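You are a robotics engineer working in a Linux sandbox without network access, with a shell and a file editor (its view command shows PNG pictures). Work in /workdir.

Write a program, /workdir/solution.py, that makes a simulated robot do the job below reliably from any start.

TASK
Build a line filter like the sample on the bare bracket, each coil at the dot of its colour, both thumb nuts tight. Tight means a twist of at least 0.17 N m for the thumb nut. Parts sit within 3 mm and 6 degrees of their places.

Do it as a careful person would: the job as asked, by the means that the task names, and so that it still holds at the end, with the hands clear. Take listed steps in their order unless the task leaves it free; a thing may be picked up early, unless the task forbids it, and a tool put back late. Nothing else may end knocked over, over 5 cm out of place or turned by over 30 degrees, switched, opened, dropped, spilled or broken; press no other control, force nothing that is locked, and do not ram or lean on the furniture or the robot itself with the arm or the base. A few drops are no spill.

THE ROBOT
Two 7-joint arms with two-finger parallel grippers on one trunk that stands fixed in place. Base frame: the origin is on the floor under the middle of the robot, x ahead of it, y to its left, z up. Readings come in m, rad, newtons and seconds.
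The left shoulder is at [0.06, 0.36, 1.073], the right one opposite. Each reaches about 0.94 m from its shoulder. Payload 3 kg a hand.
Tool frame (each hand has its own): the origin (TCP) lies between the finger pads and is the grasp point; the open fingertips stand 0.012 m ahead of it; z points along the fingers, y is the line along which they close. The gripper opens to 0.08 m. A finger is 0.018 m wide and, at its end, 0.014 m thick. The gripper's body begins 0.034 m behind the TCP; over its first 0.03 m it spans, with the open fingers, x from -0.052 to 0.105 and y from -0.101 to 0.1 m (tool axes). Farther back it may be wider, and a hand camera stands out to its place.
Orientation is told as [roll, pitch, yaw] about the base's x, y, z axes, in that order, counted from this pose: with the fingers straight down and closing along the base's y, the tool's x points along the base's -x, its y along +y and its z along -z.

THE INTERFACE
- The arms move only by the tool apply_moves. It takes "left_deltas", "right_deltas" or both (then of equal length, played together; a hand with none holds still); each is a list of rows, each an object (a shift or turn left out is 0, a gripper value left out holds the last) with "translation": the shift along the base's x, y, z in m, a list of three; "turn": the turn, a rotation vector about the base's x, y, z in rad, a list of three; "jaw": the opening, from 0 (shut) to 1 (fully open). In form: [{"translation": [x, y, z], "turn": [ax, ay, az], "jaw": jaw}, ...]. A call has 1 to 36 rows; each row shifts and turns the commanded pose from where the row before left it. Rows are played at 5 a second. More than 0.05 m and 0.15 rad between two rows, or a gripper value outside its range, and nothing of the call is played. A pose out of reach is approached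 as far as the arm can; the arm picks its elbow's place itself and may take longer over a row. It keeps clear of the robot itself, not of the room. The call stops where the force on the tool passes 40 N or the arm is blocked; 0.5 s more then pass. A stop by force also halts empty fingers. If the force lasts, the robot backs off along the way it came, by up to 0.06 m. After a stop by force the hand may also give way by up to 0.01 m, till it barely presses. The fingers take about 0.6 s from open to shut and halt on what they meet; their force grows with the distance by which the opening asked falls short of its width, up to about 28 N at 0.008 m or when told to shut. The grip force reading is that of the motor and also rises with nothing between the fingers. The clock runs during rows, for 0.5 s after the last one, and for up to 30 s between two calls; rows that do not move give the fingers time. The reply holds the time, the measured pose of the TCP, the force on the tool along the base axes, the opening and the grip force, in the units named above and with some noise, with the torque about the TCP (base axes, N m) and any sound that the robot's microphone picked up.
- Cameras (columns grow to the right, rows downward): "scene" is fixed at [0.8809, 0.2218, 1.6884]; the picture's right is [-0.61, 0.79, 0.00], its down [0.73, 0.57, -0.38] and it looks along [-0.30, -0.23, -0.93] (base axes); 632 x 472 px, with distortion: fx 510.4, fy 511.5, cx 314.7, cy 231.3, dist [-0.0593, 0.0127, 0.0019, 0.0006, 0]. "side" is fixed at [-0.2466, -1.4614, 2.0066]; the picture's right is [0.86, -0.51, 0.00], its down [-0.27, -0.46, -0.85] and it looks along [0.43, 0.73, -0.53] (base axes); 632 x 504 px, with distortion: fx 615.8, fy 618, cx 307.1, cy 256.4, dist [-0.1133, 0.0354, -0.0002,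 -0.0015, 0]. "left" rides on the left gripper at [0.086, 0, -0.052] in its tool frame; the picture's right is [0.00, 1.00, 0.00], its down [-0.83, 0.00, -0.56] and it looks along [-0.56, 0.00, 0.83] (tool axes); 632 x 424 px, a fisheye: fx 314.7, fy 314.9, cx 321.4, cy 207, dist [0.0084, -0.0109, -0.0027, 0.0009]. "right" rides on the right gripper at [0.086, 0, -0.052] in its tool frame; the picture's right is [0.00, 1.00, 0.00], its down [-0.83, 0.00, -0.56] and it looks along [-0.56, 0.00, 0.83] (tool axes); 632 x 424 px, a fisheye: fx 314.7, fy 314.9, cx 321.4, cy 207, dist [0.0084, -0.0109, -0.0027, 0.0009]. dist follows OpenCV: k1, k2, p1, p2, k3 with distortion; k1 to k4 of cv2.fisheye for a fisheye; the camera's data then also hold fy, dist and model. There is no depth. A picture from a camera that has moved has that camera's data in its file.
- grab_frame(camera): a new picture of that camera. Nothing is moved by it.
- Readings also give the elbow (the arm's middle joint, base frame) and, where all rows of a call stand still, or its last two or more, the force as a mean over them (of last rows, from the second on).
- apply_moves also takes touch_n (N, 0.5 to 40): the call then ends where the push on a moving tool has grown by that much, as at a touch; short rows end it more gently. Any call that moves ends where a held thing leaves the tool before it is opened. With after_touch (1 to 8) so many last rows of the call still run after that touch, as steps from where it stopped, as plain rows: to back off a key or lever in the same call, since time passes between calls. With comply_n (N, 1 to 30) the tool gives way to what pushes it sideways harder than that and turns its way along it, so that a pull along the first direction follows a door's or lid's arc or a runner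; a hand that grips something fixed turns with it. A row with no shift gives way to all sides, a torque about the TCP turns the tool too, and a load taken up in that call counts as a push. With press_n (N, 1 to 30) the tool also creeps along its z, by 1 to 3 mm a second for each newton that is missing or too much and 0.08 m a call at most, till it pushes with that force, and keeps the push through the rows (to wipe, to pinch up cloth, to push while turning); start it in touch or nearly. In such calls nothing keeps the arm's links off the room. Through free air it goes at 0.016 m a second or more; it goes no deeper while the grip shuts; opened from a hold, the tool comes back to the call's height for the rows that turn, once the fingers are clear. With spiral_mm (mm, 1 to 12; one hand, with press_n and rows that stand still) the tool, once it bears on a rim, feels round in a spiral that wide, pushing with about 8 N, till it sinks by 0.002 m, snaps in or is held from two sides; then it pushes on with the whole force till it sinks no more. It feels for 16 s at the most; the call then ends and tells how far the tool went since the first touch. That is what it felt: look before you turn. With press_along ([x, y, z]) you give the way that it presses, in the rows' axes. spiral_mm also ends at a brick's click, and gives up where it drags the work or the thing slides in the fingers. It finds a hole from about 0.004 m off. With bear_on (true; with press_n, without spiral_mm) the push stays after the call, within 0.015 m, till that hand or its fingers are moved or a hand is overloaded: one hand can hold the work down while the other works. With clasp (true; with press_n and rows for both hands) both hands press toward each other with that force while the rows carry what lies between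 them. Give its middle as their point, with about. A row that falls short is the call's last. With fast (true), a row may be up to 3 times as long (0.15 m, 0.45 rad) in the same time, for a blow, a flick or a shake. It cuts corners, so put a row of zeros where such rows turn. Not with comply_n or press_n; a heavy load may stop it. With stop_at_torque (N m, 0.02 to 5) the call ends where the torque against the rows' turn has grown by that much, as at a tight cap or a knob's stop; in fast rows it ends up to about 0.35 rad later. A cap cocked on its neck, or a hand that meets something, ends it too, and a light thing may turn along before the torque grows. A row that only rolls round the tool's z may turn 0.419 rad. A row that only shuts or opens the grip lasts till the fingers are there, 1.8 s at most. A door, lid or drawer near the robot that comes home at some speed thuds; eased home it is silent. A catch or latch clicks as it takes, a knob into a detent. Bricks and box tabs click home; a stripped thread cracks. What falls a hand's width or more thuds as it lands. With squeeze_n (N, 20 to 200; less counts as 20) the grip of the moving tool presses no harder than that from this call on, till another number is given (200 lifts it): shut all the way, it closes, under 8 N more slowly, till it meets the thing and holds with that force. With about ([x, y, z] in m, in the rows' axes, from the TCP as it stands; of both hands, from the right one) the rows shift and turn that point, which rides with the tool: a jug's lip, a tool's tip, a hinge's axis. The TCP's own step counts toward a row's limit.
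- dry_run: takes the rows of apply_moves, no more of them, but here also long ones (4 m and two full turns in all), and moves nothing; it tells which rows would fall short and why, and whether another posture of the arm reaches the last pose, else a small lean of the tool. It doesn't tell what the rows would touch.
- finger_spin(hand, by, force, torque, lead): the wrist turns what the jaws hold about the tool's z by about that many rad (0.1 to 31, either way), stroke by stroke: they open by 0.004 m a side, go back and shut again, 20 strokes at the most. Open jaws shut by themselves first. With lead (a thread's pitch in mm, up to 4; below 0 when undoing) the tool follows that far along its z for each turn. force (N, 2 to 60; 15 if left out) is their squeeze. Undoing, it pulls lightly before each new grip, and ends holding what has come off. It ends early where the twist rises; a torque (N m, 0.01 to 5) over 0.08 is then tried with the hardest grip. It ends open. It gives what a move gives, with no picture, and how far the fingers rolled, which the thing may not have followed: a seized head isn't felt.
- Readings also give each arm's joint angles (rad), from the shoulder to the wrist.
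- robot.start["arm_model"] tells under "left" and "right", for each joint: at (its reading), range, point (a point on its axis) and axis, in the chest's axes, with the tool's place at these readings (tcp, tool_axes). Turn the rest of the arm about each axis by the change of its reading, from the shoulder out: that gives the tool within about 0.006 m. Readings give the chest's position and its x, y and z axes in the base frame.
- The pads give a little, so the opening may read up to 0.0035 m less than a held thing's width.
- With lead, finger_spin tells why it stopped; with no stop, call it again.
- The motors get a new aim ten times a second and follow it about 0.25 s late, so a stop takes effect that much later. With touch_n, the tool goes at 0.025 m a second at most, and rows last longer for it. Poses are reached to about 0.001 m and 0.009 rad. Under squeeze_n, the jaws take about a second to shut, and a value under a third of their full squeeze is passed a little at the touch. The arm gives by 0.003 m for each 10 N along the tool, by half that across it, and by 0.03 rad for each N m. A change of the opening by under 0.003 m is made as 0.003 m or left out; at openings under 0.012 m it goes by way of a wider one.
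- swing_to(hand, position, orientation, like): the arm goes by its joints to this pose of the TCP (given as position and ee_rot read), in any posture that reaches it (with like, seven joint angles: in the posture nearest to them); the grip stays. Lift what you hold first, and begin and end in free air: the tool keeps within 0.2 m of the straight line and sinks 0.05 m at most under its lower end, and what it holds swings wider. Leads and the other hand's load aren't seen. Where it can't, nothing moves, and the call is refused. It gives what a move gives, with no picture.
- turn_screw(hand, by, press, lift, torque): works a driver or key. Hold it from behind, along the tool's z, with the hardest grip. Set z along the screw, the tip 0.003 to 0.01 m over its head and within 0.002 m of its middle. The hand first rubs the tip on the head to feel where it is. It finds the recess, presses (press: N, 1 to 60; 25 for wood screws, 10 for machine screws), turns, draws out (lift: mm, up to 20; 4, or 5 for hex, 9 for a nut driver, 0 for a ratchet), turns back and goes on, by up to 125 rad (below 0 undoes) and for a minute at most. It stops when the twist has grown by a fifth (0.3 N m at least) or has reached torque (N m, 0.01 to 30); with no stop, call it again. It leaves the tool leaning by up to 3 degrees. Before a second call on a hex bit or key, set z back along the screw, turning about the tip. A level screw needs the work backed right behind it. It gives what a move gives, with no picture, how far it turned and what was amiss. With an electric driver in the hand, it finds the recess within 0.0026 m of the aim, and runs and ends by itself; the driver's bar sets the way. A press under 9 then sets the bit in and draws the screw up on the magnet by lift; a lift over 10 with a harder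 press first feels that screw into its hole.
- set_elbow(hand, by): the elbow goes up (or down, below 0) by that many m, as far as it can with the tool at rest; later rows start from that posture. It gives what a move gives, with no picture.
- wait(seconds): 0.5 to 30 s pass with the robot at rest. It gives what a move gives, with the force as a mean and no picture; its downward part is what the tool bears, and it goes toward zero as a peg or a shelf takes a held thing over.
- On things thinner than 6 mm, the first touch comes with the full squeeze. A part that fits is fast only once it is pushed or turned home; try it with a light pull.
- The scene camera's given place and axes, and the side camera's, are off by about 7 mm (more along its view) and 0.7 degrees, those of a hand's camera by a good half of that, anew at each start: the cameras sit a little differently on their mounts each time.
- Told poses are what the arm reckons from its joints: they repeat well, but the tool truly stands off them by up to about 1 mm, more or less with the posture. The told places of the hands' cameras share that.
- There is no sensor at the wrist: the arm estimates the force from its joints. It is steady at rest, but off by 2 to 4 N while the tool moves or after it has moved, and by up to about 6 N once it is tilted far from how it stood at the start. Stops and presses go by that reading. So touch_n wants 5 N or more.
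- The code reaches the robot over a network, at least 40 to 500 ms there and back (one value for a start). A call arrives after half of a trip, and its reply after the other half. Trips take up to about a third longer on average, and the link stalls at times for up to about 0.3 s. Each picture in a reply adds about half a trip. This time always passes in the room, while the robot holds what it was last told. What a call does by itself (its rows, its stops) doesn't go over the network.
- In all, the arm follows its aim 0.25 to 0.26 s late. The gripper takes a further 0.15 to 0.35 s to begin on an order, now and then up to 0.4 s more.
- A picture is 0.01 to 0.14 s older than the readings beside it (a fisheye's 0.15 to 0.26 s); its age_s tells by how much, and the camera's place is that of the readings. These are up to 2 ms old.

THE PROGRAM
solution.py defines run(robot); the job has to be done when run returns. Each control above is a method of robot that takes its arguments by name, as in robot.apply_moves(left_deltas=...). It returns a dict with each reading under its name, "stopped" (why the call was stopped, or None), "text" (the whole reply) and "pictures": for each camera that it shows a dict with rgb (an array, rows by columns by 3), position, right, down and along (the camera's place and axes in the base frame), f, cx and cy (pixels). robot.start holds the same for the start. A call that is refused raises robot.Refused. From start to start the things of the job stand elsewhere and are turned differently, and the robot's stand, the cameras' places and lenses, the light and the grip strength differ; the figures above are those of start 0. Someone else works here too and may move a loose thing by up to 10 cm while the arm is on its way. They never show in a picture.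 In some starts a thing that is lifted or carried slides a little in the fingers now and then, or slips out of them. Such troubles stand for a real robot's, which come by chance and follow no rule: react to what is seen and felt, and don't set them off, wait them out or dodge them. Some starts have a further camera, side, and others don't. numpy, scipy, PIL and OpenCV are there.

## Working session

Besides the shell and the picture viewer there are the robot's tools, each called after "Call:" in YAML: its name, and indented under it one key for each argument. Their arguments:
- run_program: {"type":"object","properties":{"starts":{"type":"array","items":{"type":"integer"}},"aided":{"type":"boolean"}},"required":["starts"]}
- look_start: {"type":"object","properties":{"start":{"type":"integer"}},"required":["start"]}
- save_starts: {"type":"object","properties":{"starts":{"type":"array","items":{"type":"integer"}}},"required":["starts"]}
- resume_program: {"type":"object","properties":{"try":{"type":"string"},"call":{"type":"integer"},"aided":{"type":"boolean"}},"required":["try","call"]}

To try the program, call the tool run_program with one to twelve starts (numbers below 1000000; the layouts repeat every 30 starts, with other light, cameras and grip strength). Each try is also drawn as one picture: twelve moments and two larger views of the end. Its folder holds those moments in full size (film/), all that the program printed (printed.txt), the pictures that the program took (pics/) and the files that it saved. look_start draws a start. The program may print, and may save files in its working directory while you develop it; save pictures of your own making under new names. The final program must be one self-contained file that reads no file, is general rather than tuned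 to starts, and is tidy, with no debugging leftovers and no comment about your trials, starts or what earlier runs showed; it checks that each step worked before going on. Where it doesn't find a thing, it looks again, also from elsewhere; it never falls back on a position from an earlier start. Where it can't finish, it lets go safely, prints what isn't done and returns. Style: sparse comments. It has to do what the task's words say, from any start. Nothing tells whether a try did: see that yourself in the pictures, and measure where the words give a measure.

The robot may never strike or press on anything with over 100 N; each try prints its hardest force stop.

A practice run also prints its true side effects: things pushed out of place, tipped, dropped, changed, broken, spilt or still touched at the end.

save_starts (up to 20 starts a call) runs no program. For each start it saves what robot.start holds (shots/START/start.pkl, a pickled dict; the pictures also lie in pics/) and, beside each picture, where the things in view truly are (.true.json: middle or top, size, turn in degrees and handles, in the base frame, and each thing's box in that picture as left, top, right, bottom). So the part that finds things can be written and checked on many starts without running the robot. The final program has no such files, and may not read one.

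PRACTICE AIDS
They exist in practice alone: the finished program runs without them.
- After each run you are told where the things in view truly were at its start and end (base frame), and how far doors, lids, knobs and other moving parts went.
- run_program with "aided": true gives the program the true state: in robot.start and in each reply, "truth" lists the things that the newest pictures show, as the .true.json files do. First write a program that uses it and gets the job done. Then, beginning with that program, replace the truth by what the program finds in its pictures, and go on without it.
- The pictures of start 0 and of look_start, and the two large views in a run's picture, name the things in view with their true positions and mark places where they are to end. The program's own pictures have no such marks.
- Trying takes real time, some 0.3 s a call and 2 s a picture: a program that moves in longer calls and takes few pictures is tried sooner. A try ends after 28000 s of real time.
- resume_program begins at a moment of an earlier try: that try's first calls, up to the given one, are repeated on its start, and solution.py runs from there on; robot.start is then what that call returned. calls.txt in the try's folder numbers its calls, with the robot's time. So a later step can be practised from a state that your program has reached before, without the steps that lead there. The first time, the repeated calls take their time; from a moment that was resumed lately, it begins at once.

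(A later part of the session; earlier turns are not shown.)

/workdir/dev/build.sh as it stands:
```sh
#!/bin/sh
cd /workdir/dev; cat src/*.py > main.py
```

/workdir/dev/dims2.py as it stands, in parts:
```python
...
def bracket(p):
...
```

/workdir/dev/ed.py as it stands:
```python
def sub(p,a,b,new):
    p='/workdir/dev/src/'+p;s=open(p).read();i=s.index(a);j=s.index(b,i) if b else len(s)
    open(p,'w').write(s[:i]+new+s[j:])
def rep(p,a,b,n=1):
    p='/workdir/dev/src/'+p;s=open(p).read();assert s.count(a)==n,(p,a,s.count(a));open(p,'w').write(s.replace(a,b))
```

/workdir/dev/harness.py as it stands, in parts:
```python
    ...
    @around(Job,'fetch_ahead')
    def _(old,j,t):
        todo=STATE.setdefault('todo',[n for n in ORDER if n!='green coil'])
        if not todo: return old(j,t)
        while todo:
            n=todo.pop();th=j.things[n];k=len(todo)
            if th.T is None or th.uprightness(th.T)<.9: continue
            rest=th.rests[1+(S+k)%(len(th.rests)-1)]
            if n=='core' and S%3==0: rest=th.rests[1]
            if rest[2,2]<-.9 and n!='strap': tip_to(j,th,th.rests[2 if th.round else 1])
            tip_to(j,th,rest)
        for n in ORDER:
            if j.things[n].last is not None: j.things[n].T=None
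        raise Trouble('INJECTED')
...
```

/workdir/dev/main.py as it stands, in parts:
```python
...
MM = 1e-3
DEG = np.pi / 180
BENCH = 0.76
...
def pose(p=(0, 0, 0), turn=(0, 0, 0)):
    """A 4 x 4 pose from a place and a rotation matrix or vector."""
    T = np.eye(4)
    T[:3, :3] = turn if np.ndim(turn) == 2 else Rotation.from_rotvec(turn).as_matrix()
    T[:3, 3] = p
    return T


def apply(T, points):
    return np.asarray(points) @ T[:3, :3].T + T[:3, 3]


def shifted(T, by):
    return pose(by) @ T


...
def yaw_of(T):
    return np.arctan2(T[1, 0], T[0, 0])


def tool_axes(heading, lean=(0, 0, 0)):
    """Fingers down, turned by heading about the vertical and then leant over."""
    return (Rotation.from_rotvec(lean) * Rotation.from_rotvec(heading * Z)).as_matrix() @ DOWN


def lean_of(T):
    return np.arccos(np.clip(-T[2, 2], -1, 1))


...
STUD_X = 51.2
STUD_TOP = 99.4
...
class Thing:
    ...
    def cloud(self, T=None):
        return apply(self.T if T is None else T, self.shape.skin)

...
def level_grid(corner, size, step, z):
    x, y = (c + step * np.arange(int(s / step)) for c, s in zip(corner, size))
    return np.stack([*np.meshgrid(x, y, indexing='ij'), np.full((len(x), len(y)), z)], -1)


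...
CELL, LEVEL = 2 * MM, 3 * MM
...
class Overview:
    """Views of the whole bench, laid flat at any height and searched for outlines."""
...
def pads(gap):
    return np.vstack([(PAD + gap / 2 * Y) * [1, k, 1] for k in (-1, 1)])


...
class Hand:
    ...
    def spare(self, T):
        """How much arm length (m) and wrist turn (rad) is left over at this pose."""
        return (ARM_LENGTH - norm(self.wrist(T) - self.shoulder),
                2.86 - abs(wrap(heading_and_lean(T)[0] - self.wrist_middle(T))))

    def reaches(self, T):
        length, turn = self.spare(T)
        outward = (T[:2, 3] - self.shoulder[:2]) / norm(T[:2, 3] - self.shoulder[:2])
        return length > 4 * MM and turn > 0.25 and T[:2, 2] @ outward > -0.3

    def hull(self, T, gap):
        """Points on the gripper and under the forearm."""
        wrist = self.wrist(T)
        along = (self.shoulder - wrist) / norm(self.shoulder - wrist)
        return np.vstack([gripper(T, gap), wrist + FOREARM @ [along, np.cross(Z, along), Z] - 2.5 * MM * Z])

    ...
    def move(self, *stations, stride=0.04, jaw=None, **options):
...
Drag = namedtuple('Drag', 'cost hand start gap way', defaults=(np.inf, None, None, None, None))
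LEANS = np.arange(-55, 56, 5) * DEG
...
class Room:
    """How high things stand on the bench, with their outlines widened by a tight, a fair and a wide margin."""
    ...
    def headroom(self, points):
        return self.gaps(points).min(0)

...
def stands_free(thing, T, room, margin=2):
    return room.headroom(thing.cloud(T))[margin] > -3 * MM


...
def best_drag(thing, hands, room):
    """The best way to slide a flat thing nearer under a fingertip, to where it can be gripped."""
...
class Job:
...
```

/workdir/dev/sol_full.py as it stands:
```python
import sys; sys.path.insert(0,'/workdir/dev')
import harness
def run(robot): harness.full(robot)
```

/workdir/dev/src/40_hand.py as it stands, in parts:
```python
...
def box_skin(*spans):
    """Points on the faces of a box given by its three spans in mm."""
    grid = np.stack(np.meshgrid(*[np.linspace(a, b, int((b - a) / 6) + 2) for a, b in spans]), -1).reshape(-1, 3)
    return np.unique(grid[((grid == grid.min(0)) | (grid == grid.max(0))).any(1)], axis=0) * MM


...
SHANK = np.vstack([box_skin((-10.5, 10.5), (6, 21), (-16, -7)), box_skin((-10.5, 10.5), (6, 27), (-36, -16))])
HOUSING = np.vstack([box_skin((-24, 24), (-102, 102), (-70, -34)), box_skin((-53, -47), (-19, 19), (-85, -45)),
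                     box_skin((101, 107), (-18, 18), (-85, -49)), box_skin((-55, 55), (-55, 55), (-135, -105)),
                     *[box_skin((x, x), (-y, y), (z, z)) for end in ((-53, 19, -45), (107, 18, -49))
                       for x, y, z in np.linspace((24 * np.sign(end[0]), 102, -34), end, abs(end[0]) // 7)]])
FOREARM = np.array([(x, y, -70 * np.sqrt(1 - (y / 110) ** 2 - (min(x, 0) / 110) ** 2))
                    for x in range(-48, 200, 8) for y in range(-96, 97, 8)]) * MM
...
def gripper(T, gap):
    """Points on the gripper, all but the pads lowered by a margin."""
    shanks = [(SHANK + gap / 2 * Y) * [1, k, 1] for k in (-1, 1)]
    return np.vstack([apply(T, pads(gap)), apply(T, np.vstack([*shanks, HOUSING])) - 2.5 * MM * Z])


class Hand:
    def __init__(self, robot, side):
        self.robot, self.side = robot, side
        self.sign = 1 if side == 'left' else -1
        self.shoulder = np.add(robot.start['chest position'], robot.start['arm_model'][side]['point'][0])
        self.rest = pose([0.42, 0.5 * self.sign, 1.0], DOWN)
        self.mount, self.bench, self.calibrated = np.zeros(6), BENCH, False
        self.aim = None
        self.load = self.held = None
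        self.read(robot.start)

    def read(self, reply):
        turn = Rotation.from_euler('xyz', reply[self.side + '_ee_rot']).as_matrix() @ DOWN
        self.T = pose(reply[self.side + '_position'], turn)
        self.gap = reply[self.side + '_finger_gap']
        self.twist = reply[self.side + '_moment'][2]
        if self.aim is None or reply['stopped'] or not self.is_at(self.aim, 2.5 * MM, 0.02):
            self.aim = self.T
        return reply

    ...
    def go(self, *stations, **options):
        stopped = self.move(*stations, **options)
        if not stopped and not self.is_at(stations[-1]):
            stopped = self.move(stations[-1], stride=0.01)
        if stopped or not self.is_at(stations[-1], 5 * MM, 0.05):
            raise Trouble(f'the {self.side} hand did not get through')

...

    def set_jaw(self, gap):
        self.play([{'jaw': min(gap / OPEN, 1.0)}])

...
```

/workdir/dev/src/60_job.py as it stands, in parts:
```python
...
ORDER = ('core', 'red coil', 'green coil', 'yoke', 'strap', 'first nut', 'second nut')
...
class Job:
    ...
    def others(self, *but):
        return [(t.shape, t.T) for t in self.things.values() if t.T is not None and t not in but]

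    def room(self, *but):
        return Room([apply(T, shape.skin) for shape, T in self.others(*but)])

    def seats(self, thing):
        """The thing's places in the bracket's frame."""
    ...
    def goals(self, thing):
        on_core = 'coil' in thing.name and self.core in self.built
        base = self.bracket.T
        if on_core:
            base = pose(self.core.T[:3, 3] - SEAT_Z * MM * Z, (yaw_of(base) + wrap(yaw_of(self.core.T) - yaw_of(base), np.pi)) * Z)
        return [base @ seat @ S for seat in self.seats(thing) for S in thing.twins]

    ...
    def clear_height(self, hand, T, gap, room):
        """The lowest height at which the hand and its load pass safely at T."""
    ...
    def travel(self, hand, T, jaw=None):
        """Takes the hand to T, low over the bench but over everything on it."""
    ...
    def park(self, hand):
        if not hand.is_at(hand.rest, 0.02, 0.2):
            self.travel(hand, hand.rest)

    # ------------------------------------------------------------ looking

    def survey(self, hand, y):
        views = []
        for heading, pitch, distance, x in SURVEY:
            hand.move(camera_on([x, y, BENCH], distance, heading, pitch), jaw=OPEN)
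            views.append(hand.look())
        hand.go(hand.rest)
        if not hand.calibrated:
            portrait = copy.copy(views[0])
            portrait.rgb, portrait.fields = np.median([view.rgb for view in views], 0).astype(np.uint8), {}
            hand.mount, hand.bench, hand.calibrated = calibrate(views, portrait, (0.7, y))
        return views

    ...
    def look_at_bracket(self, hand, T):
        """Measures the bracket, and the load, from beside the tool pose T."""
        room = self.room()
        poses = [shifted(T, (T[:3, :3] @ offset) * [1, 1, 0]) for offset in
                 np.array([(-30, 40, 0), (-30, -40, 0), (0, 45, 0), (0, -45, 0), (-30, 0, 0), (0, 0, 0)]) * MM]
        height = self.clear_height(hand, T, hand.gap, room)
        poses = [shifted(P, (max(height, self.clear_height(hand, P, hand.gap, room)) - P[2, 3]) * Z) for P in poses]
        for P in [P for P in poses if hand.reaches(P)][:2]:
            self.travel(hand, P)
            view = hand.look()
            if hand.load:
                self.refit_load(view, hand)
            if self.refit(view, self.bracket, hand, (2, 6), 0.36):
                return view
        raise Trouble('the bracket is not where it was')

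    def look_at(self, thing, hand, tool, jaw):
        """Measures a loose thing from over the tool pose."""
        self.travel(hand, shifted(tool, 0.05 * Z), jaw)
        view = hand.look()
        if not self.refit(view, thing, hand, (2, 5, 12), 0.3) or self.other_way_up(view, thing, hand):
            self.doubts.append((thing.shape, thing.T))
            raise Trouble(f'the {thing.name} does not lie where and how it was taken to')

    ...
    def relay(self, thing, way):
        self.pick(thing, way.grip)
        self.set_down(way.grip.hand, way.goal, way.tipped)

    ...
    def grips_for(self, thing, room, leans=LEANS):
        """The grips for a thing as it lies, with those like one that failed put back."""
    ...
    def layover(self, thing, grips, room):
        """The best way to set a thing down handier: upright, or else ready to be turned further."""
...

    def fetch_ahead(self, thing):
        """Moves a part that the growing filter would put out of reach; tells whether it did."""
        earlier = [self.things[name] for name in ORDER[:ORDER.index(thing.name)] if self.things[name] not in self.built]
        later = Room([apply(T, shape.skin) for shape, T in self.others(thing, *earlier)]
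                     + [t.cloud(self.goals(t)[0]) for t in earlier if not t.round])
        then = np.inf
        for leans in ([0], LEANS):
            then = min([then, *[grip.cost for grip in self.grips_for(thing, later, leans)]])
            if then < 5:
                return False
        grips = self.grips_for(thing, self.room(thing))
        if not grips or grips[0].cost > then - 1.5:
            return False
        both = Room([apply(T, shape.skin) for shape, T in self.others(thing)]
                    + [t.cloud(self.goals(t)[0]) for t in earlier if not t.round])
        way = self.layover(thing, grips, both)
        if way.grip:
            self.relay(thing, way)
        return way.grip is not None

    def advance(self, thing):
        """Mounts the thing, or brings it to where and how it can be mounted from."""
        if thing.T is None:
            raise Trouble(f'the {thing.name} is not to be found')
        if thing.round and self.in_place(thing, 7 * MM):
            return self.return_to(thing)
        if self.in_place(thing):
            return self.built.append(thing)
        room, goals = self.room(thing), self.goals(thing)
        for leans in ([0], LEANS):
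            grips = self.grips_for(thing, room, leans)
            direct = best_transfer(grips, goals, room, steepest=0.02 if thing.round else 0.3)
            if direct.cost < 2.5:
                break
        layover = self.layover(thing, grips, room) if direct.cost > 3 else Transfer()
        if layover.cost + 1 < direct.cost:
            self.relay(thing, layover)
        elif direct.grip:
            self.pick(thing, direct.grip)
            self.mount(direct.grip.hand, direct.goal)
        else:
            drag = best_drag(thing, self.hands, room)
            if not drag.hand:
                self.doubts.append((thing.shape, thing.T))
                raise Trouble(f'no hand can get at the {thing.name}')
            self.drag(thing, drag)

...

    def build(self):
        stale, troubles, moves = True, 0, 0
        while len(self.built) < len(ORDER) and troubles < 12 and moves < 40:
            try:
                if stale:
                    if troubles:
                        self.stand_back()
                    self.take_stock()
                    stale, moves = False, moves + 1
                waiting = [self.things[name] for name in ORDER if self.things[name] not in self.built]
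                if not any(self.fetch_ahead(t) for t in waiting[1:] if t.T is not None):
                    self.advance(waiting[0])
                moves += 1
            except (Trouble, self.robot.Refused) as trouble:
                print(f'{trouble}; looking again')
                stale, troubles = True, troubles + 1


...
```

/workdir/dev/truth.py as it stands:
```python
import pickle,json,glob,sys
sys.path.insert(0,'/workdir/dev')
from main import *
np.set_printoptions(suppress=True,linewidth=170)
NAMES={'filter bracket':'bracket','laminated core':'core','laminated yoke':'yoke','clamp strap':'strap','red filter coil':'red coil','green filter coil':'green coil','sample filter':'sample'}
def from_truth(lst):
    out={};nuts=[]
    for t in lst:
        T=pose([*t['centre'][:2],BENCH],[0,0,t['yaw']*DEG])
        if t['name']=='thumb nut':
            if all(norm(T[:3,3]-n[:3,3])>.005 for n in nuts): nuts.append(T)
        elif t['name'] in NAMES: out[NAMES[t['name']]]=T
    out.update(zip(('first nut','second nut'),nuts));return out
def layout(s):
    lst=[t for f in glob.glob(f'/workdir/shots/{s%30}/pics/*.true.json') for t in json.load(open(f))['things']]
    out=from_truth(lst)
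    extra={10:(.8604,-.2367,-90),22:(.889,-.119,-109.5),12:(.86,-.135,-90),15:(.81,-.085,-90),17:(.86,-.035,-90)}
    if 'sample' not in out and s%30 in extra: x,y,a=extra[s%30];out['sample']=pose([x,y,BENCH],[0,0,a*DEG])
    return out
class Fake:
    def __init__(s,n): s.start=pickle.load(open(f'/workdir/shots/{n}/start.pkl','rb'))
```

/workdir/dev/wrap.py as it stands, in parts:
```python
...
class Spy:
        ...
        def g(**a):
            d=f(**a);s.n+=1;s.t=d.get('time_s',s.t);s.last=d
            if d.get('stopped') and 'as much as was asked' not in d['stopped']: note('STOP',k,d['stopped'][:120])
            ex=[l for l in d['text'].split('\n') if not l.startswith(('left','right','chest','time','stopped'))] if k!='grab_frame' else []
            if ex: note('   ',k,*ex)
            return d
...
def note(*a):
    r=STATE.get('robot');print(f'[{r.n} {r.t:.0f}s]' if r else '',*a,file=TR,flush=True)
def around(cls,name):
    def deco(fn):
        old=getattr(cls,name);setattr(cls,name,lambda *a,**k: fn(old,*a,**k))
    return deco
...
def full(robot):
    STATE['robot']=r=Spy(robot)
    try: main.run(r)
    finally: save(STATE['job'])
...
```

```bash
cd /workdir/dev; cp sol_full.py ../solution.py; python3 - <<'EOF'
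from ed import *
rep('40_hand.py','''        self.read(robot.start)

''','''        self.read(robot.start)
        self.posture = self.joints

''')
rep('40_hand.py','''        self.twist = reply[self.side + '_moment'][2]
''','''        self.twist = reply[self.side + '_moment'][2]
        self.joints = list(reply[self.side + '_joint angles'])
''')
rep('40_hand.py','''    def set_jaw(self, gap):''','''    def elbow_astray(self):
        return abs(self.joints[2]) > 0.7

    def raise_elbow(self):
        """Gives the arm, at rest, the posture that it began with."""
        if self.elbow_astray():
            self.read(self.robot.swing_to(hand=self.side, position=self.rest[:3, 3].tolist(),
                                          orientation=[0, 0, 0], like=self.posture))

    def set_jaw(self, gap):''')
rep('60_job.py','''            self.travel(hand, hand.rest)
''','''            self.travel(hand, hand.rest)
        hand.raise_elbow()
''')
rep('60_job.py','''        hand.go(hand.rest)
''','''        hand.go(hand.rest)
        hand.raise_elbow()
''')
rep('60_job.py','''        """Measures a loose thing from over the tool pose."""
''','''        """Measures a loose thing from over the tool pose."""
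        if hand.elbow_astray():
            self.park(hand)
''')
rep('60_job.py','''    def room(self, *but):
        return Room([apply(T, shape.skin) for shape, T in self.others(*but)])
''','''    def room(self, *but, mounted=()):
        """What stands on the bench but for some things, and with others already in their places."""
        return Room([apply(T, shape.skin) for shape, T in self.others(*but)]
                    + [thing.cloud(self.goals(thing)[0]) for thing in mounted if not thing.round])
''')
sub('60_job.py','    def fetch_ahead(','    def advance(','''    def fetch_ahead(self, thing, earlier):
        """Moves a part that mounting the earlier ones would put out of reach; tells whether it did."""
        later, then = self.room(thing, *earlier, mounted=earlier), np.inf
        for leans in ([0], LEANS):
            then = min([then, *[grip.cost for grip in self.grips_for(thing, later, leans)]])
            if then < 5:
                return False
        room = self.room(thing)
        grips = self.grips_for(thing, room)
        if grips and grips[0].cost < then - 1.5:
            way = self.layover(thing, grips, self.room(thing, mounted=earlier))
            if way.grip:
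                self.relay(thing, way)
                return True
        drag = Drag() if grips or np.isfinite(then) else best_drag(thing, self.hands, room)
        if drag.hand:
            self.drag(thing, drag)
        return drag.hand is not None

''')
rep('60_job.py','''                if not any(self.fetch_ahead(t) for t in waiting[1:] if t.T is not None):''','''                if not any(self.fetch_ahead(t, waiting[:k]) for k, t in enumerate(waiting) if k and t.T is not None):''')
EOF
cat >> wrap.py <<'EOF'
@around(Hand,'raise_elbow')
def _(old,h):
    if h.elbow_astray(): note('ELBOW',h.side,h.joints)
    old(h)
EOF
sed -i 's/def _(old,j,t):\n        todo/XX/' harness.py; python3 - <<'EOF'
s=open('/workdir/dev/harness.py').read()
s=s.replace("def _(old,j,t):\n        todo","def _(old,j,t,e):\n        todo").replace("return old(j,t)","return old(j,t,e)")
open('/workdir/dev/harness.py','w').write(s)
EOF
sh build.sh; cat > t36.py <<'EOF'
"""offline plan of the whole job; arg2: seeds of a 10cm move"""
from truth import *;import time
class Sim(Job):
    log=''
    def take_stock(s): pass
    def stand_back(s): pass
    def pick(s,th,g): s.cur=th;s.log+=f' {th.name[:3]}:{g.hand.side[0]}{g.cost:.0f}'*(g.cost>2.5)
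    def mount(s,h,goal): s.cur.T=goal;s.built.append(s.cur)
    def set_down(s,h,goal,tipped): s.cur.T=goal;s.log+=f' RELAY({s.cur.name[:3]})'
    def drag(s,th,d): th.T=shifted(th.T,d.way);s.log+=f' DRAG({th.name[:3]},{d.hand.side[0]},L{lean_of(d.start)/DEG:.0f},g{d.gap},{norm(d.way):.2f})'
    def build(s):
        for _ in range(16):
            waiting=[s.things[n] for n in ORDER if s.things[n] not in s.built]
            if not waiting: return
            if not any(s.fetch_ahead(t,waiting[:k]) for k,t in enumerate(waiting) if k): s.advance(waiting[0])
        s.log+=' LOOP'
def make(n):
    r=Fake(n%30);j=Sim(r);L=layout(n)
    for k,T in L.items(): j.things[k].T=T
    j.red_side=1;g=level_grid(Overview.CORNER,Overview.SIZE,CELL,BENCH);b=j.bracket.T[:3,3]
    j.bare=(g[...,0]>b[0]-.085)&(g[...,0]<b[0]+.2)&(abs(g[...,1])<.4)
    return j
if __name__=='__main__':
  for n in eval(sys.argv[1]):
    j=make(n);t=time.time();rng=np.random.default_rng(n);mv=''
    if any(x.T is None for x in j.things.values()): print(n,'missing',[k for k,x in j.things.items() if x.T is None]);continue
    while n>=30 and not mv:
        th=j.things[ORDER[rng.integers(7)]];a=rng.uniform(0,7);T=shifted(th.T,rng.uniform(.05,.1)*np.array([np.cos(a),np.sin(a),0]))
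        if stands_free(th,T,j.room(th)) and T[0,3]>j.bracket.T[0,3]-.06: th.T=T;mv=f'{th.name}->{T[:2,3].round(2)}'
    try: j.build()
    except Trouble as e: j.log+=f' !!{e}'
    print(n,mv,j.log,f'{time.time()-t:.0f}s',flush=True)
EOF
export OMP_NUM_THREADS=1; (timeout 560 python3 t36.py 'range(0,30,2)' > a.txt 2>&1 &); timeout 560 python3 t36.py 'range(1,30,2)'; sleep 20; cat a.txt
```

```text
Traceback (most recent call last):
  File "/workdir/dev/t36.py", line 30, in <module>
    try: j.build()
         ~~~~~~~^^
  File "/workdir/dev/t36.py", line 15, in build
    if not any(s.fetch_ahead(t,waiting[:k]) for k,t in enumerate(waiting) if k): s.advance(waiting[0])
                                                                                 ~~~~~~~~~^^^^^^^^^^^^
  File "/workdir/dev/main.py", line 1668, in advance
    self.pick(thing, direct.grip)
    ~~~~~~~~~^^^^^^^^^^^^^^^^^^^^
  File "/workdir/dev/t36.py", line 7, in pick
    def pick(s,th,g): s.cur=th;s.log+=f' {th.name[:3]}:{g.hand.side[0]}{g.cost:.0f}'*(g.cost>2.5)
                                      ~~~~~~~~~~~~~~~~~~~~~~~~~~~~~~~~~~~~~~~~~~~~~~^^~~~~~~~~~~~
TypeError: can't multiply sequence by non-int of type 'numpy.bool'Traceback (most recent call last):
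  File "/workdir/dev/t36.py", line 30, in <module>
    try: j.build()
         ~~~~~~~^^
  File "/workdir/dev/t36.py", line 15, in build
    if not any(s.fetch_ahead(t,waiting[:k]) for k,t in enumerate(waiting) if k): s.advance(waiting[0])
                                                                                 ~~~~~~~~~^^^^^^^^^^^^
  File "/workdir/dev/main.py", line 1668, in advance
    self.pick(thing, direct.grip)
    ~~~~~~~~~^^^^^^^^^^^^^^^^^^^^
  File "/workdir/dev/t36.py", line 7, in pick
    def pick(s,th,g): s.cur=th;s.log+=f' {th.name[:3]}:{g.hand.side[0]}{g.cost:.0f}'*(g.cost>2.5)
                                      ~~~~~~~~~~~~~~~~~~~~~~~~~~~~~~~~~~~~~~~~~~~~~~^^~~~~~~~~~~~
TypeError: can't multiply sequence by non-int of type 'numpy.bool'
```

```bash
cd /workdir/dev; sed -i 's/\*(g.cost>2.5)/*int(g.cost>2.5)/' t36.py; export OMP_NUM_THREADS=1; (timeout 560 python3 t36.py 'range(0,30,2)' > a.txt 2>&1 &); timeout 560 python3 t36.py 'range(1,30,2)'; sleep 20; cat a.txt
```

```text
1   11s
3   7s
5   9s
7   str:l4 23s
9   RELAY(red) RELAY(yok) 27s
11   RELAY(gre) RELAY(yok) RELAY(fir) 73s
13   cor:l7 RELAY(yok) str:l5 21s
15   str:l3 11s
17   str:l3 RELAY(str) RELAY(red) RELAY(gre) 24s
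19   RELAY(gre) yok:r3 38s
21   RELAY(cor) RELAY(yok) 23s
23   str:l5 RELAY(str) RELAY(yok) str:l3 22s
25   str:l6 RELAY(str) RELAY(sec) 17s
27   yok:l6 RELAY(yok) RELAY(sec) 41s
29 missing ['sample']
0   str:l4 10s
2   str:l3 10s
4   9s
6   RELAY(str) 17s
8   str:l5 RELAY(str) str:l3 19s
10   yok:r3 !!no hand can get at the second nut 122s
12   yok:l3 RELAY(yok) 24s
14   7s
16   cor:l5 16s
18   9s
20   str:r4 13s
22   str:l6 RELAY(str) RELAY(sec) 22s
24   7s
26   str:r3 RELAY(sec) 70s
```

```bash
cd /workdir/dev; export OMP_NUM_THREADS=1; cat > t37.py <<'EOF'
from t36 import *
j=make(10)
for n,t in j.things.items(): print(n,t.T[:3,3].round(3),round(yaw_of(t.T)/DEG))
th=j.things['second nut'];print([h.shoulder for h in j.hands])
for label,room in (('now',j.room(th)),('empty',Room([])),('nobracket',j.room(th,j.bracket)),('nosample',j.room(th,j.things['sample'])),('fixed',j.room(*[j.things[n] for n in ORDER]))):
    G=j.grips_for(th,room);d=best_drag(th,j.hands,room)
    print(label,len(G),[(round(g.cost,1),round(lean_of(th.T@g.take)/DEG)) for g in G[:3]],d.cost,d.hand and (round(lean_of(d.start)/DEG),d.gap,d.way))
im=(np.clip((j.room().heights[...,0]-BENCH)/.14,0,1)**.5*255).astype(np.uint8)[::-1,::-1]
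p=cv2.imread(glob.glob('/workdir/shots/10/pics/*scene.png')[0])
cv2.imwrite('v.png',np.hstack([cv2.resize(p,(int(632*480/472),480)),np.dstack([im]*3)]))
EOF
python3 t37.py
```

```text
sample [ 0.86  -0.237  0.76 ] -90
bracket [0.773 0.008 0.76 ] -83
red coil [ 0.712 -0.118  0.76 ] -71
green coil [0.834 0.199 0.76 ] -148
first nut [ 0.692 -0.209  0.76 ] 20
second nut [ 0.879 -0.1    0.76 ] -63
core [0.676 0.201 0.76 ] 84
strap [0.755 0.215 0.76 ] -98
yoke [ 0.799 -0.119  0.76 ] 142
[array([0.0598, 0.36  , 1.0731]), array([ 0.0598, -0.36  ,  1.0731])]
now 0 [] inf None
empty 60 [(np.float64(3.3), 25), (np.float64(3.3), 25), (np.float64(3.4), 30)] 1.8654320987654323 (40, 0, array([-0.0857831 , -0.02722608, -0.        ]))
nobracket 0 [] 6.010285858626943 (25, 0, array([-0.03078167,  0.02554386, -0.        ]))
nosample 25 [(np.float64(3.5), 25), (np.float64(3.6), 30), (np.float64(3.9), 35)] 3.1253977742787384 (35, 0, array([-0.02765728, -0.02889766, -0.        ]))
fixed 0 [] inf None
```

View /workdir/dev/v.png

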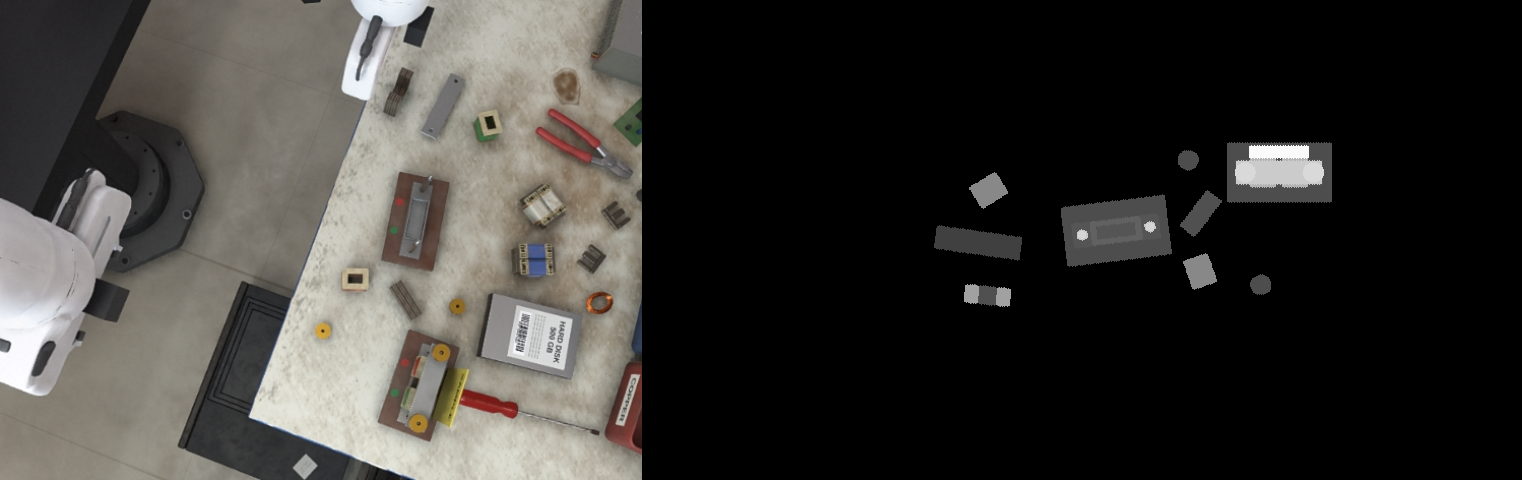

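```bash
cd /workdir/dev; cat > /workdir/solution.py <<'EOF'
import sys; sys.path.insert(0,'/workdir/dev')
from truth import *
def run(robot):
    j=Job(robot);h=j.hands[0];L=from_truth(robot.start['truth'])
    for k,T in L.items(): j.things[k].T=T
    j.hands[1].go(j.hands[1].rest)
    B=j.bracket.T;studs=[apply(B,[k*STUD_X*MM,0,STUD_TOP*MM]) for k in(-1,1)];full=j.room()
    room=j.room(j.bracket)
    for x,y in ((60,0),(60,25),(60,45),(42,60),(85,30),(-40,40),(0,90),(20,95),(0,60),(95,0),(-40,0),(36,25)):
        best=None
        for k in(0,1):
            for hd in range(0,360,10):
                R=tool_axes(hd*DEG);T=pose(studs[k]-R@(np.array([x,y,-62])*MM),R)
                o=apply(inv(T),studs[1-k])/MM
                if not h.reaches(T) or h.spare(T)[1]<.5: continue
                m=room.headroom(h.hull(T,0))[1]
                pts=h.hull(T,0);d=norm(pts[:,:2]-studs[1-k][:2],axis=1)[pts[:,2]<studs[0][2]+.005].min()
                if m>0 and (best is None or d>best[0]): best=(d,T)
        if best is None or best[0]<.008: print(x,y,'none');continue
        T=best[1];up=shifted(T,.1*Z)
        h.go(shifted(h.aim,(up[2,3]-h.aim[2,3])*Z),up,jaw=0);h.go(shifted(T,.04*Z))
        s=h.move(T,stride=1.5*MM,touch_n=6)
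        print(x,y,bool(s),round((h.T[2,3]-studs[0][2])/MM,1),round(best[0],3))
        h.go(up)
EOF
```

```text
(no output)
```

Call:
run_program:
  starts: [14]
  aided: true

```text
start 14: the program ran to its end; ended at 137 s after 49 calls; force stops 0; side effects: none; picture: runs/028_start14/film.png
truly, at the start (base frame, m): filter bracket middle [0.651, 0.212, 0.81], turned -100.0 degrees; laminated core middle [0.562, 0.289, 0.788], turned -94.0 degrees; laminated yoke middle [0.778, 0.088, 0.767], turned 50.0 degrees; clamp strap middle [0.766, 0.299, 0.764], turned -102.0 degrees; red filter coil middle [0.644, 0.057, 0.78], turned 14.0 degrees; green filter coil middle [0.745, 0.411, 0.78], turned 165.0 degrees; thumb nut middle [0.586, -0.037, 0.766], turned 153.0 degrees; thumb nut middle [0.602, -0.087, 0.766], turned -151.0 degrees; sample filter middle [0.745, -0.042, 0.827], turned -79.0 degrees; mobile phone middle [0.912, -0.206, 0.765], turned -71.0 degrees
truly, at the end (base frame, m): filter bracket middle [0.65, 0.212, 0.81], turned -100.0 degrees; laminated core middle [0.562, 0.289, 0.788], turned -94.0 degrees; laminated yoke middle [0.778, 0.088, 0.767], turned 50.0 degrees; clamp strap middle [0.766, 0.299, 0.764], turned -102.0 degrees; red filter coil middle [0.644, 0.057, 0.78], turned 14.0 degrees; green filter coil middle [0.745, 0.411, 0.78], turned 165.0 degrees; thumb nut middle [0.586, -0.037, 0.766], turned 153.0 degrees; thumb nut middle [0.602, -0.087, 0.766], turned -151.0 degrees; sample filter middle [0.745, -0.042, 0.827], turned -79.0 degrees; choke core middle [0.865, 0.208, 0.778], turned -70.0 degrees; copper coil middle [0.873, 0.198, 0.778], turned -70.0 degrees; copper coil middle [0.865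, 0.221, 0.778], turned -70.0 degrees; hard disk middle [0.9, 0.095, 0.773], turned -84.0 degrees; copper coil middle [0.852, 0.29, 0.778], turned -125.0 degrees; steel yoke middle [0.894, 0.219, 0.778], turned -70.0 degrees; choke core middle [0.856, 0.303, 0.778], turned -125.0 degrees
60 0 False -62.6 0.056
60 25 False -62.7 0.071
60 45 False -63.3 0.079
42 60 False -63.8 0.085
85 30 False -61.4 0.092
-40 40 False -62.1 0.097
0 90 True -35.1 0.089
20 95 True -45.4 0.094
0 60 True -34.6 0.066
95 0 True -49.8 0.09
-40 0 True -45.3 0.089
36 25 False -62.7 0.057
```

```bash
cd /workdir/dev; python3 - <<'EOF'
s=open('/workdir/solution.py').read()
s=s.replace("((60,0),(60,25),(60,45),(42,60),(85,30),(-40,40),(0,90),(20,95),(0,60),(95,0),(-40,0),(36,25))","((45,0),(60,0),(68,0),(74,0),(82,0),(104,0),(110,0),(116,0),(93,16),(93,22),(93,-22),(55,25),(55,-25),(28,60),(34,60),(0,103),(0,-103),(0,108),(-57,0),(-40,22),(-40,-22),(-30,60),(20,60))")
s=s.replace("[x,y,-62]","[x,y,-84]")
s=s.replace("                if m>0 and","                if full.headroom(apply(T,pads(0)))[1]<0: continue\n                if m>0 and")
open('/workdir/solution.py','w').write(s)
EOF
```

```text
(no output)
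```

Call:
run_program:
  starts: [14]
  aided: true

```text
start 14: the program ran to its end; ended at 222 s after 85 calls; force stops 0; side effects: none; picture: runs/029_start14/film.png
truly, at the start (base frame, m): filter bracket middle [0.651, 0.212, 0.81], turned -100.0 degrees; laminated core middle [0.562, 0.289, 0.788], turned -94.0 degrees; laminated yoke middle [0.778, 0.088, 0.767], turned 50.0 degrees; clamp strap middle [0.766, 0.299, 0.764], turned -102.0 degrees; red filter coil middle [0.644, 0.057, 0.78], turned 14.0 degrees; green filter coil middle [0.745, 0.411, 0.78], turned 165.0 degrees; thumb nut middle [0.586, -0.037, 0.766], turned 153.0 degrees; thumb nut middle [0.602, -0.087, 0.766], turned -151.0 degrees; sample filter middle [0.745, -0.042, 0.827], turned -79.0 degrees; mobile phone middle [0.912, -0.206, 0.765], turned -71.0 degrees
truly, at the end (base frame, m): filter bracket middle [0.65, 0.213, 0.81], turned -100.0 degrees; laminated core middle [0.562, 0.289, 0.788], turned -94.0 degrees; laminated yoke middle [0.778, 0.088, 0.767], turned 50.0 degrees; clamp strap middle [0.766, 0.299, 0.764], turned -102.0 degrees; red filter coil middle [0.644, 0.057, 0.78], turned 14.0 degrees; green filter coil middle [0.745, 0.411, 0.78], turned 165.0 degrees; thumb nut middle [0.586, -0.037, 0.766], turned 153.0 degrees; thumb nut middle [0.602, -0.087, 0.766], turned -151.0 degrees; sample filter middle [0.745, -0.042, 0.827], turned -79.0 degrees; choke core middle [0.865, 0.208, 0.778], turned -70.0 degrees; copper coil middle [0.865, 0.221, 0.778], turned -70.0 degrees; copper coil middle [0.873, 0.198, 0.778], turned -70.0 degrees; hard disk middle [0.9, 0.095, 0.773], turned -84.0 degrees; copper coil middle [0.852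, 0.29, 0.778], turned -125.0 degrees; steel yoke middle [0.894, 0.219, 0.778], turned -70.0 degrees; choke core middle [0.856, 0.303, 0.778], turned -125.0 degrees
45 0 False -82.1 0.04
60 0 True -76.3 0.054
68 0 True -72.8 0.062
74 0 True -62.4 0.068
82 0 True -57.0 0.076
104 0 True -61.3 0.099
110 0 True -69.5 0.105
116 0 False -84.8 0.111
93 16 False -85.1 0.088
93 22 False -85.6 0.092
93 -22 False -86.5 0.095
55 25 False -84.1 0.067
55 -25 False -85.0 0.07
28 60 False -85.2 0.075
34 60 False -85.8 0.08
0 103 True -54.0 0.098
0 -103 True -55.2 0.103
0 108 False -84.8 0.103
-57 0 True -58.3 0.105
-40 22 none
-40 -22 none
-30 60 False -84.5 0.088
20 60 True -49.6 0.07
```

```bash
cd /workdir/dev; cp sol_full.py ../solution.py; python3 - <<'EOF'
from ed import *
sub('40_hand.py','HOUSING = ','FOREARM = ','''HOUSING = np.vstack([box_skin((-17, 17), (-100, 100), (-46, -34)), box_skin((-24, 24), (-103, 103), (-80, -46)),
                     box_skin((-55, -27), (-19, 19), (-85, -45)), box_skin((-55, 55), (-55, 55), (-135, -105))])
HAND_CAMERA = np.vstack([box_skin((82, 102), (-16, 16), (-60, -49)), box_skin((72, 111), (-16, 16), (-85, -60)),
                         box_skin((48, 72), (-16, 16), (-90, -73))])
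''')
rep('40_hand.py','np.vstack([*shanks, HOUSING])','np.vstack([*shanks, HOUSING, HAND_CAMERA])')
EOF
sh build.sh; export OMP_NUM_THREADS=1; python3 t37.py | tail -5;  (timeout 560 python3 t36.py 'range(0,30,2)' > a.txt 2>&1 &); timeout 400 python3 t36.py 'range(1,30,2)'; sleep 20; cat a.txt
```

```text
now 0 [] 8.794045901973632 (25, 0, array([-0.01962992,  0.00382966, -0.        ]))
empty 60 [(np.float64(3.3), 25), (np.float64(3.3), 25), (np.float64(3.4), 30)] 1.8654320987654323 (40, 0, array([-0.0857831 , -0.02722608, -0.        ]))
nobracket 8 [(np.float64(5.3), 45), (np.float64(5.4), 40), (np.float64(5.5), 35)] 5.677449961790987 (30, 0, array([-0.03925984,  0.00765932, -0.        ]))
nosample 26 [(np.float64(3.5), 25), (np.float64(3.6), 30), (np.float64(3.9), 35)] 3.1253977742787384 (35, 0, array([-0.02765728, -0.02889766, -0.        ]))
fixed 0 [] 7.5130791230264125 (25, 0, array([-0.03925984,  0.00765932, -0.        ]))
1   11s
3   7s
5   9s
7   str:l4 18s
9   RELAY(red) RELAY(yok) 26s
11   RELAY(gre) RELAY(yok) fir:l3 33s
13   str:l3 RELAY(str) cor:l7 RELAY(yok) 20s
15   11s
17   str:l3 RELAY(str) RELAY(gre) 16s
19   RELAY(gre) 35s
21   RELAY(yok) 17s
23   str:l5 RELAY(str) RELAY(yok) 21s
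25   str:l6 RELAY(str) RELAY(sec) 16s
27   yok:l6 RELAY(yok) RELAY(sec) 40s
29 missing ['sample']
0   str:l4 11s
2   10s
4   9s
6   RELAY(str) 17s
8   str:l4 16s
10   DRAG(sec,r,L25,g0,0.02) !!no hand can get at the second nut 78s
12   yok:l3 RELAY(yok) 25s
14   7s
16   cor:r3 16s
18   8s
20   str:r3 11s
22   str:l6 RELAY(str) str:l4 RELAY(sec) 26s
24   7s
```

```bash
cd /workdir/dev; export OMP_NUM_THREADS=1; cat > t38.py <<'EOF'
from t36 import *
j=make(10);th=j.things['second nut'];E=[j.things[n] for n in ORDER[:-1]]
for k in range(3):
    print(j.fetch_ahead(th,E),j.log,th.T[:3,3])
    G=j.grips_for(th,j.room(th));print(len(G),[(round(g.cost,1),round(lean_of(th.T@g.tool)/DEG),round(lean_of(th.T@g.take)/DEG)) for g in G[:3]])
    G=j.grips_for(th,j.room(th,*E,mounted=E));print('later',len(G),[(round(g.cost,1),round(lean_of(th.T@g.tool)/DEG),round(lean_of(th.T@g.take)/DEG)) for g in G[:3]])
EOF
python3 t38.py; tail -2 a.txt
```

```text
True  DRAG(sec,r,L25,g0,0.02) [ 0.85937008 -0.09617034  0.76      ]
4 [(np.float64(5.1), 15, 17), (np.float64(5.5), 20, 20), (np.float64(6.2), 20, 21)]
later 2 [(np.float64(6.1), 15, 17), (np.float64(6.2), 20, 21)]
False  DRAG(sec,r,L25,g0,0.02) [ 0.85937008 -0.09617034  0.76      ]
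4 [(np.float64(5.1), 15, 17), (np.float64(5.5), 20, 20), (np.float64(6.2), 20, 21)]
later 2 [(np.float64(6.1), 15, 17), (np.float64(6.2), 20, 21)]
False  DRAG(sec,r,L25,g0,0.02) [ 0.85937008 -0.09617034  0.76      ]
4 [(np.float64(5.1), 15, 17), (np.float64(5.5), 20, 20), (np.float64(6.2), 20, 21)]
later 2 [(np.float64(6.1), 15, 17), (np.float64(6.2), 20, 21)]
26   str:r3 sec:l3 RELAY(sec) 69s
28   str:l3 18s
```

```bash
cd /workdir/dev; python3 - <<'EOF'
from ed import *
rep('60_job.py','''                    + [thing.cloud(self.goals(thing)[0]) for thing in mounted if not thing.round])
''','''                    + [thing.cloud(self.bracket.T @ seat) for thing in mounted for seat in self.seats(thing)])
''')
rep('60_job.py','''        if grips and grips[0].cost < then - 1.5:
            way = self.layover(thing, grips, self.room(thing, mounted=earlier))
''','''        if grips and grips[0].cost < then - 0.7:
            way = self.layover(thing, grips, self.room(thing, mounted=[t for t in earlier if not t.round]))
''')
EOF
sh build.sh; export OMP_NUM_THREADS=1; (timeout 560 python3 t36.py 'range(30,90,2)' > a.txt 2>&1 &); timeout 560 python3 t36.py '[10,*range(31,90,2)]';  cat a.txt
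```

```text
10   DRAG(sec,r,L25,g0,0.02) sec:r5 RELAY(sec) RELAY(sec) 39s
31 yoke->[0.72 0.13]  10s
33 green coil->[0.77 0.31]  6s
35 green coil->[0.76 0.45]  8s
37 red coil->[ 0.71 -0.15]  RELAY(red) str:l4 26s
39 second nut->[ 0.57 -0.21]  RELAY(red) RELAY(yok) 25s
41 green coil->[0.71 0.29]  RELAY(yok) fir:l3 26s
43 strap->[0.94 0.2 ]  cor:l7 RELAY(yok) !!no hand can get at the strap 21s
45 second nut->[ 0.64 -0.08]  8s
47 green coil->[0.83 0.39]  str:l3 RELAY(str) 10s
49 second nut->[ 0.7  -0.21]  RELAY(gre) RELAY(sec) 42s
51 green coil->[0.62 0.33]  RELAY(yok) 17s
53 first nut->[ 0.69 -0.14]  str:l5 RELAY(str) RELAY(yok) sec:l3 27s
55 first nut->[ 0.79 -0.08]  str:l6 RELAY(str) RELAY(sec) 21s
57 strap->[0.86 0.24]  yok:l6 RELAY(yok) str:l3 RELAY(sec) 41s
59 missing ['sample']
61 first nut->[ 0.56 -0.09]  10s
63 yoke->[ 0.7  -0.08]  13s
65 core->[0.56 0.49]  8s
67 strap->[ 0.79 -0.  ]  str:r5 12s
69 first nut->[ 0.75 -0.15]  RELAY(red) RELAY(yok) 33s
71 second nut->[ 0.62 -0.1 ]  RELAY(gre) RELAY(yok) fir:l3 33s
73 core->[0.96 0.09]  str:l3 RELAY(str) !!no hand can get at the core 6s
75 strap->[0.81 0.13]  9s
77 yoke->[ 0.71 -0.15]  str:l3 RELAY(str) RELAY(gre) 20s
79 core->[0.79 0.34]  RELAY(gre) 33s
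81 core->[0.81 0.07]  RELAY(yok) 17s
83 red coil->[ 0.65 -0.01]  str:l5 RELAY(str) RELAY(yok) 21s
30 green coil->[0.63 0.26]  RELAY(gre) str:l4 19s
32 green coil->[0.79 0.45]  10s
34 core->[0.87 0.08]  cor:l3 RELAY(cor) 11s
36 green coil->[0.77 0.32]  RELAY(str) 16s
38 yoke->[ 0.73 -0.2 ]  RELAY(yok) str:l4 19s
40 first nut->[ 0.77 -0.17]  DRAG(sec,r,L25,g0,0.02) sec:r5 RELAY(sec) RELAY(sec) 36s
42 core->[0.66 0.38]  yok:l3 RELAY(yok) 25s
44 second nut->[ 0.63 -0.03]  9s
46 second nut->[ 0.64 -0.25]  cor:r3 RELAY(sec) 18s
48 second nut->[ 0.61 -0.26]  8s
50 first nut->[ 0.69 -0.18]  str:r3 11s
52 strap->[0.96 0.03]  !!no hand can get at the strap 16s
54 strap->[0.67 0.25]  6s
56 green coil->[0.89 0.23]  RELAY(gre) str:r3 sec:l3 RELAY(sec) 86s
58 yoke->[0.72 0.28]  str:l3 16s
60 green coil->[0.74 0.4 ]  str:l4 11s
62 second nut->[ 0.56 -0.03]  10s
64 core->[0.83 0.14]  10s
66 second nut->[ 0.74 -0.12]  RELAY(str) sec:r3 26s
68 yoke->[ 0.73 -0.2 ]  RELAY(yok) str:l4 19s
70 green coil->[0.91 0.24]  DRAG(sec,r,L25,g0,0.02) sec:r5 RELAY(sec) gre:l3 RELAY(gre) RELAY(sec) 50s
72 second nut->[ 0.76 -0.08]  yok:l3 RELAY(yok) RELAY(sec) 32s
74 second nut->[ 0.6  -0.17]  8s
76 green coil->[0.65 0.43]  cor:r3 16s
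78 green coil->[0.82 0.11]  8s
80 core->[0.64 0.38]  str:r3 11s
82 yoke->[ 0.69 -0.19]  str:l6 RELAY(str) str:l4 RELAY(sec) 25s
84 strap->[0.76 0.31]  7s
```

```bash
cd /workdir/dev; python3 - <<'EOF'
from ed import *
sub('60_job.py','''        room = self.room()
        poses = [shifted(T, (T[:3, :3] @ offset)''','''        for P in [P for P in poses if hand.reaches(P)]''','''        room, poses = self.room(), []
        height = self.clear_height(hand, T, hand.gap, room)
        for x, y in ((-30, 40), (0, 45), (-30, 0), (0, 0)):
            pair = [shifted(T, (T[:3, :3] @ [x, side, 0]) * [MM, MM, 0]) for side in {y, -y}]
            for P in sorted(pair, key=lambda P: -P[0, 3]):
                poses.append(shifted(P, (max(height, self.clear_height(hand, P, hand.gap, room)) - P[2, 3]) * Z))
''')
sub('60_job.py','    def build(self):','\n\ndef run(','''    def step(self):
        waiting = [self.things[name] for name in ORDER if self.things[name] not in self.built]
        for k, thing in enumerate(waiting):
            if k and thing.T is not None and self.fetch_ahead(thing, waiting[:k]):
                return
        self.advance(waiting[0])

    def build(self):
        """Works step by step; after a trouble it clears the hands and looks over the bench again."""
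        troubles, informed = [], False
        for _ in range(60):
            try:
                if not informed:
                    if troubles:
                        self.stand_back()
                    self.take_stock()
                    informed = True
                self.step()
            except (Trouble, self.robot.Refused) as trouble:
                print(f'Trouble: {trouble}')
                troubles.append(str(trouble))
                informed = False
            if len(self.built) == len(ORDER) or len(troubles) > 15 or troubles[-5:] == troubles[-1:] * 5 != []:
                break
''')
rep('60_job.py',"len(troubles) > 15 or troubles[-5:] == troubles[-1:] * 5 != []:","len(troubles) > 15 or max(map(troubles.count, ['', *troubles])) > 4:")
EOF
sh build.sh; python3 -c "import main"; cp sol_full.py ../solution.py
```

```text
(no output)
```

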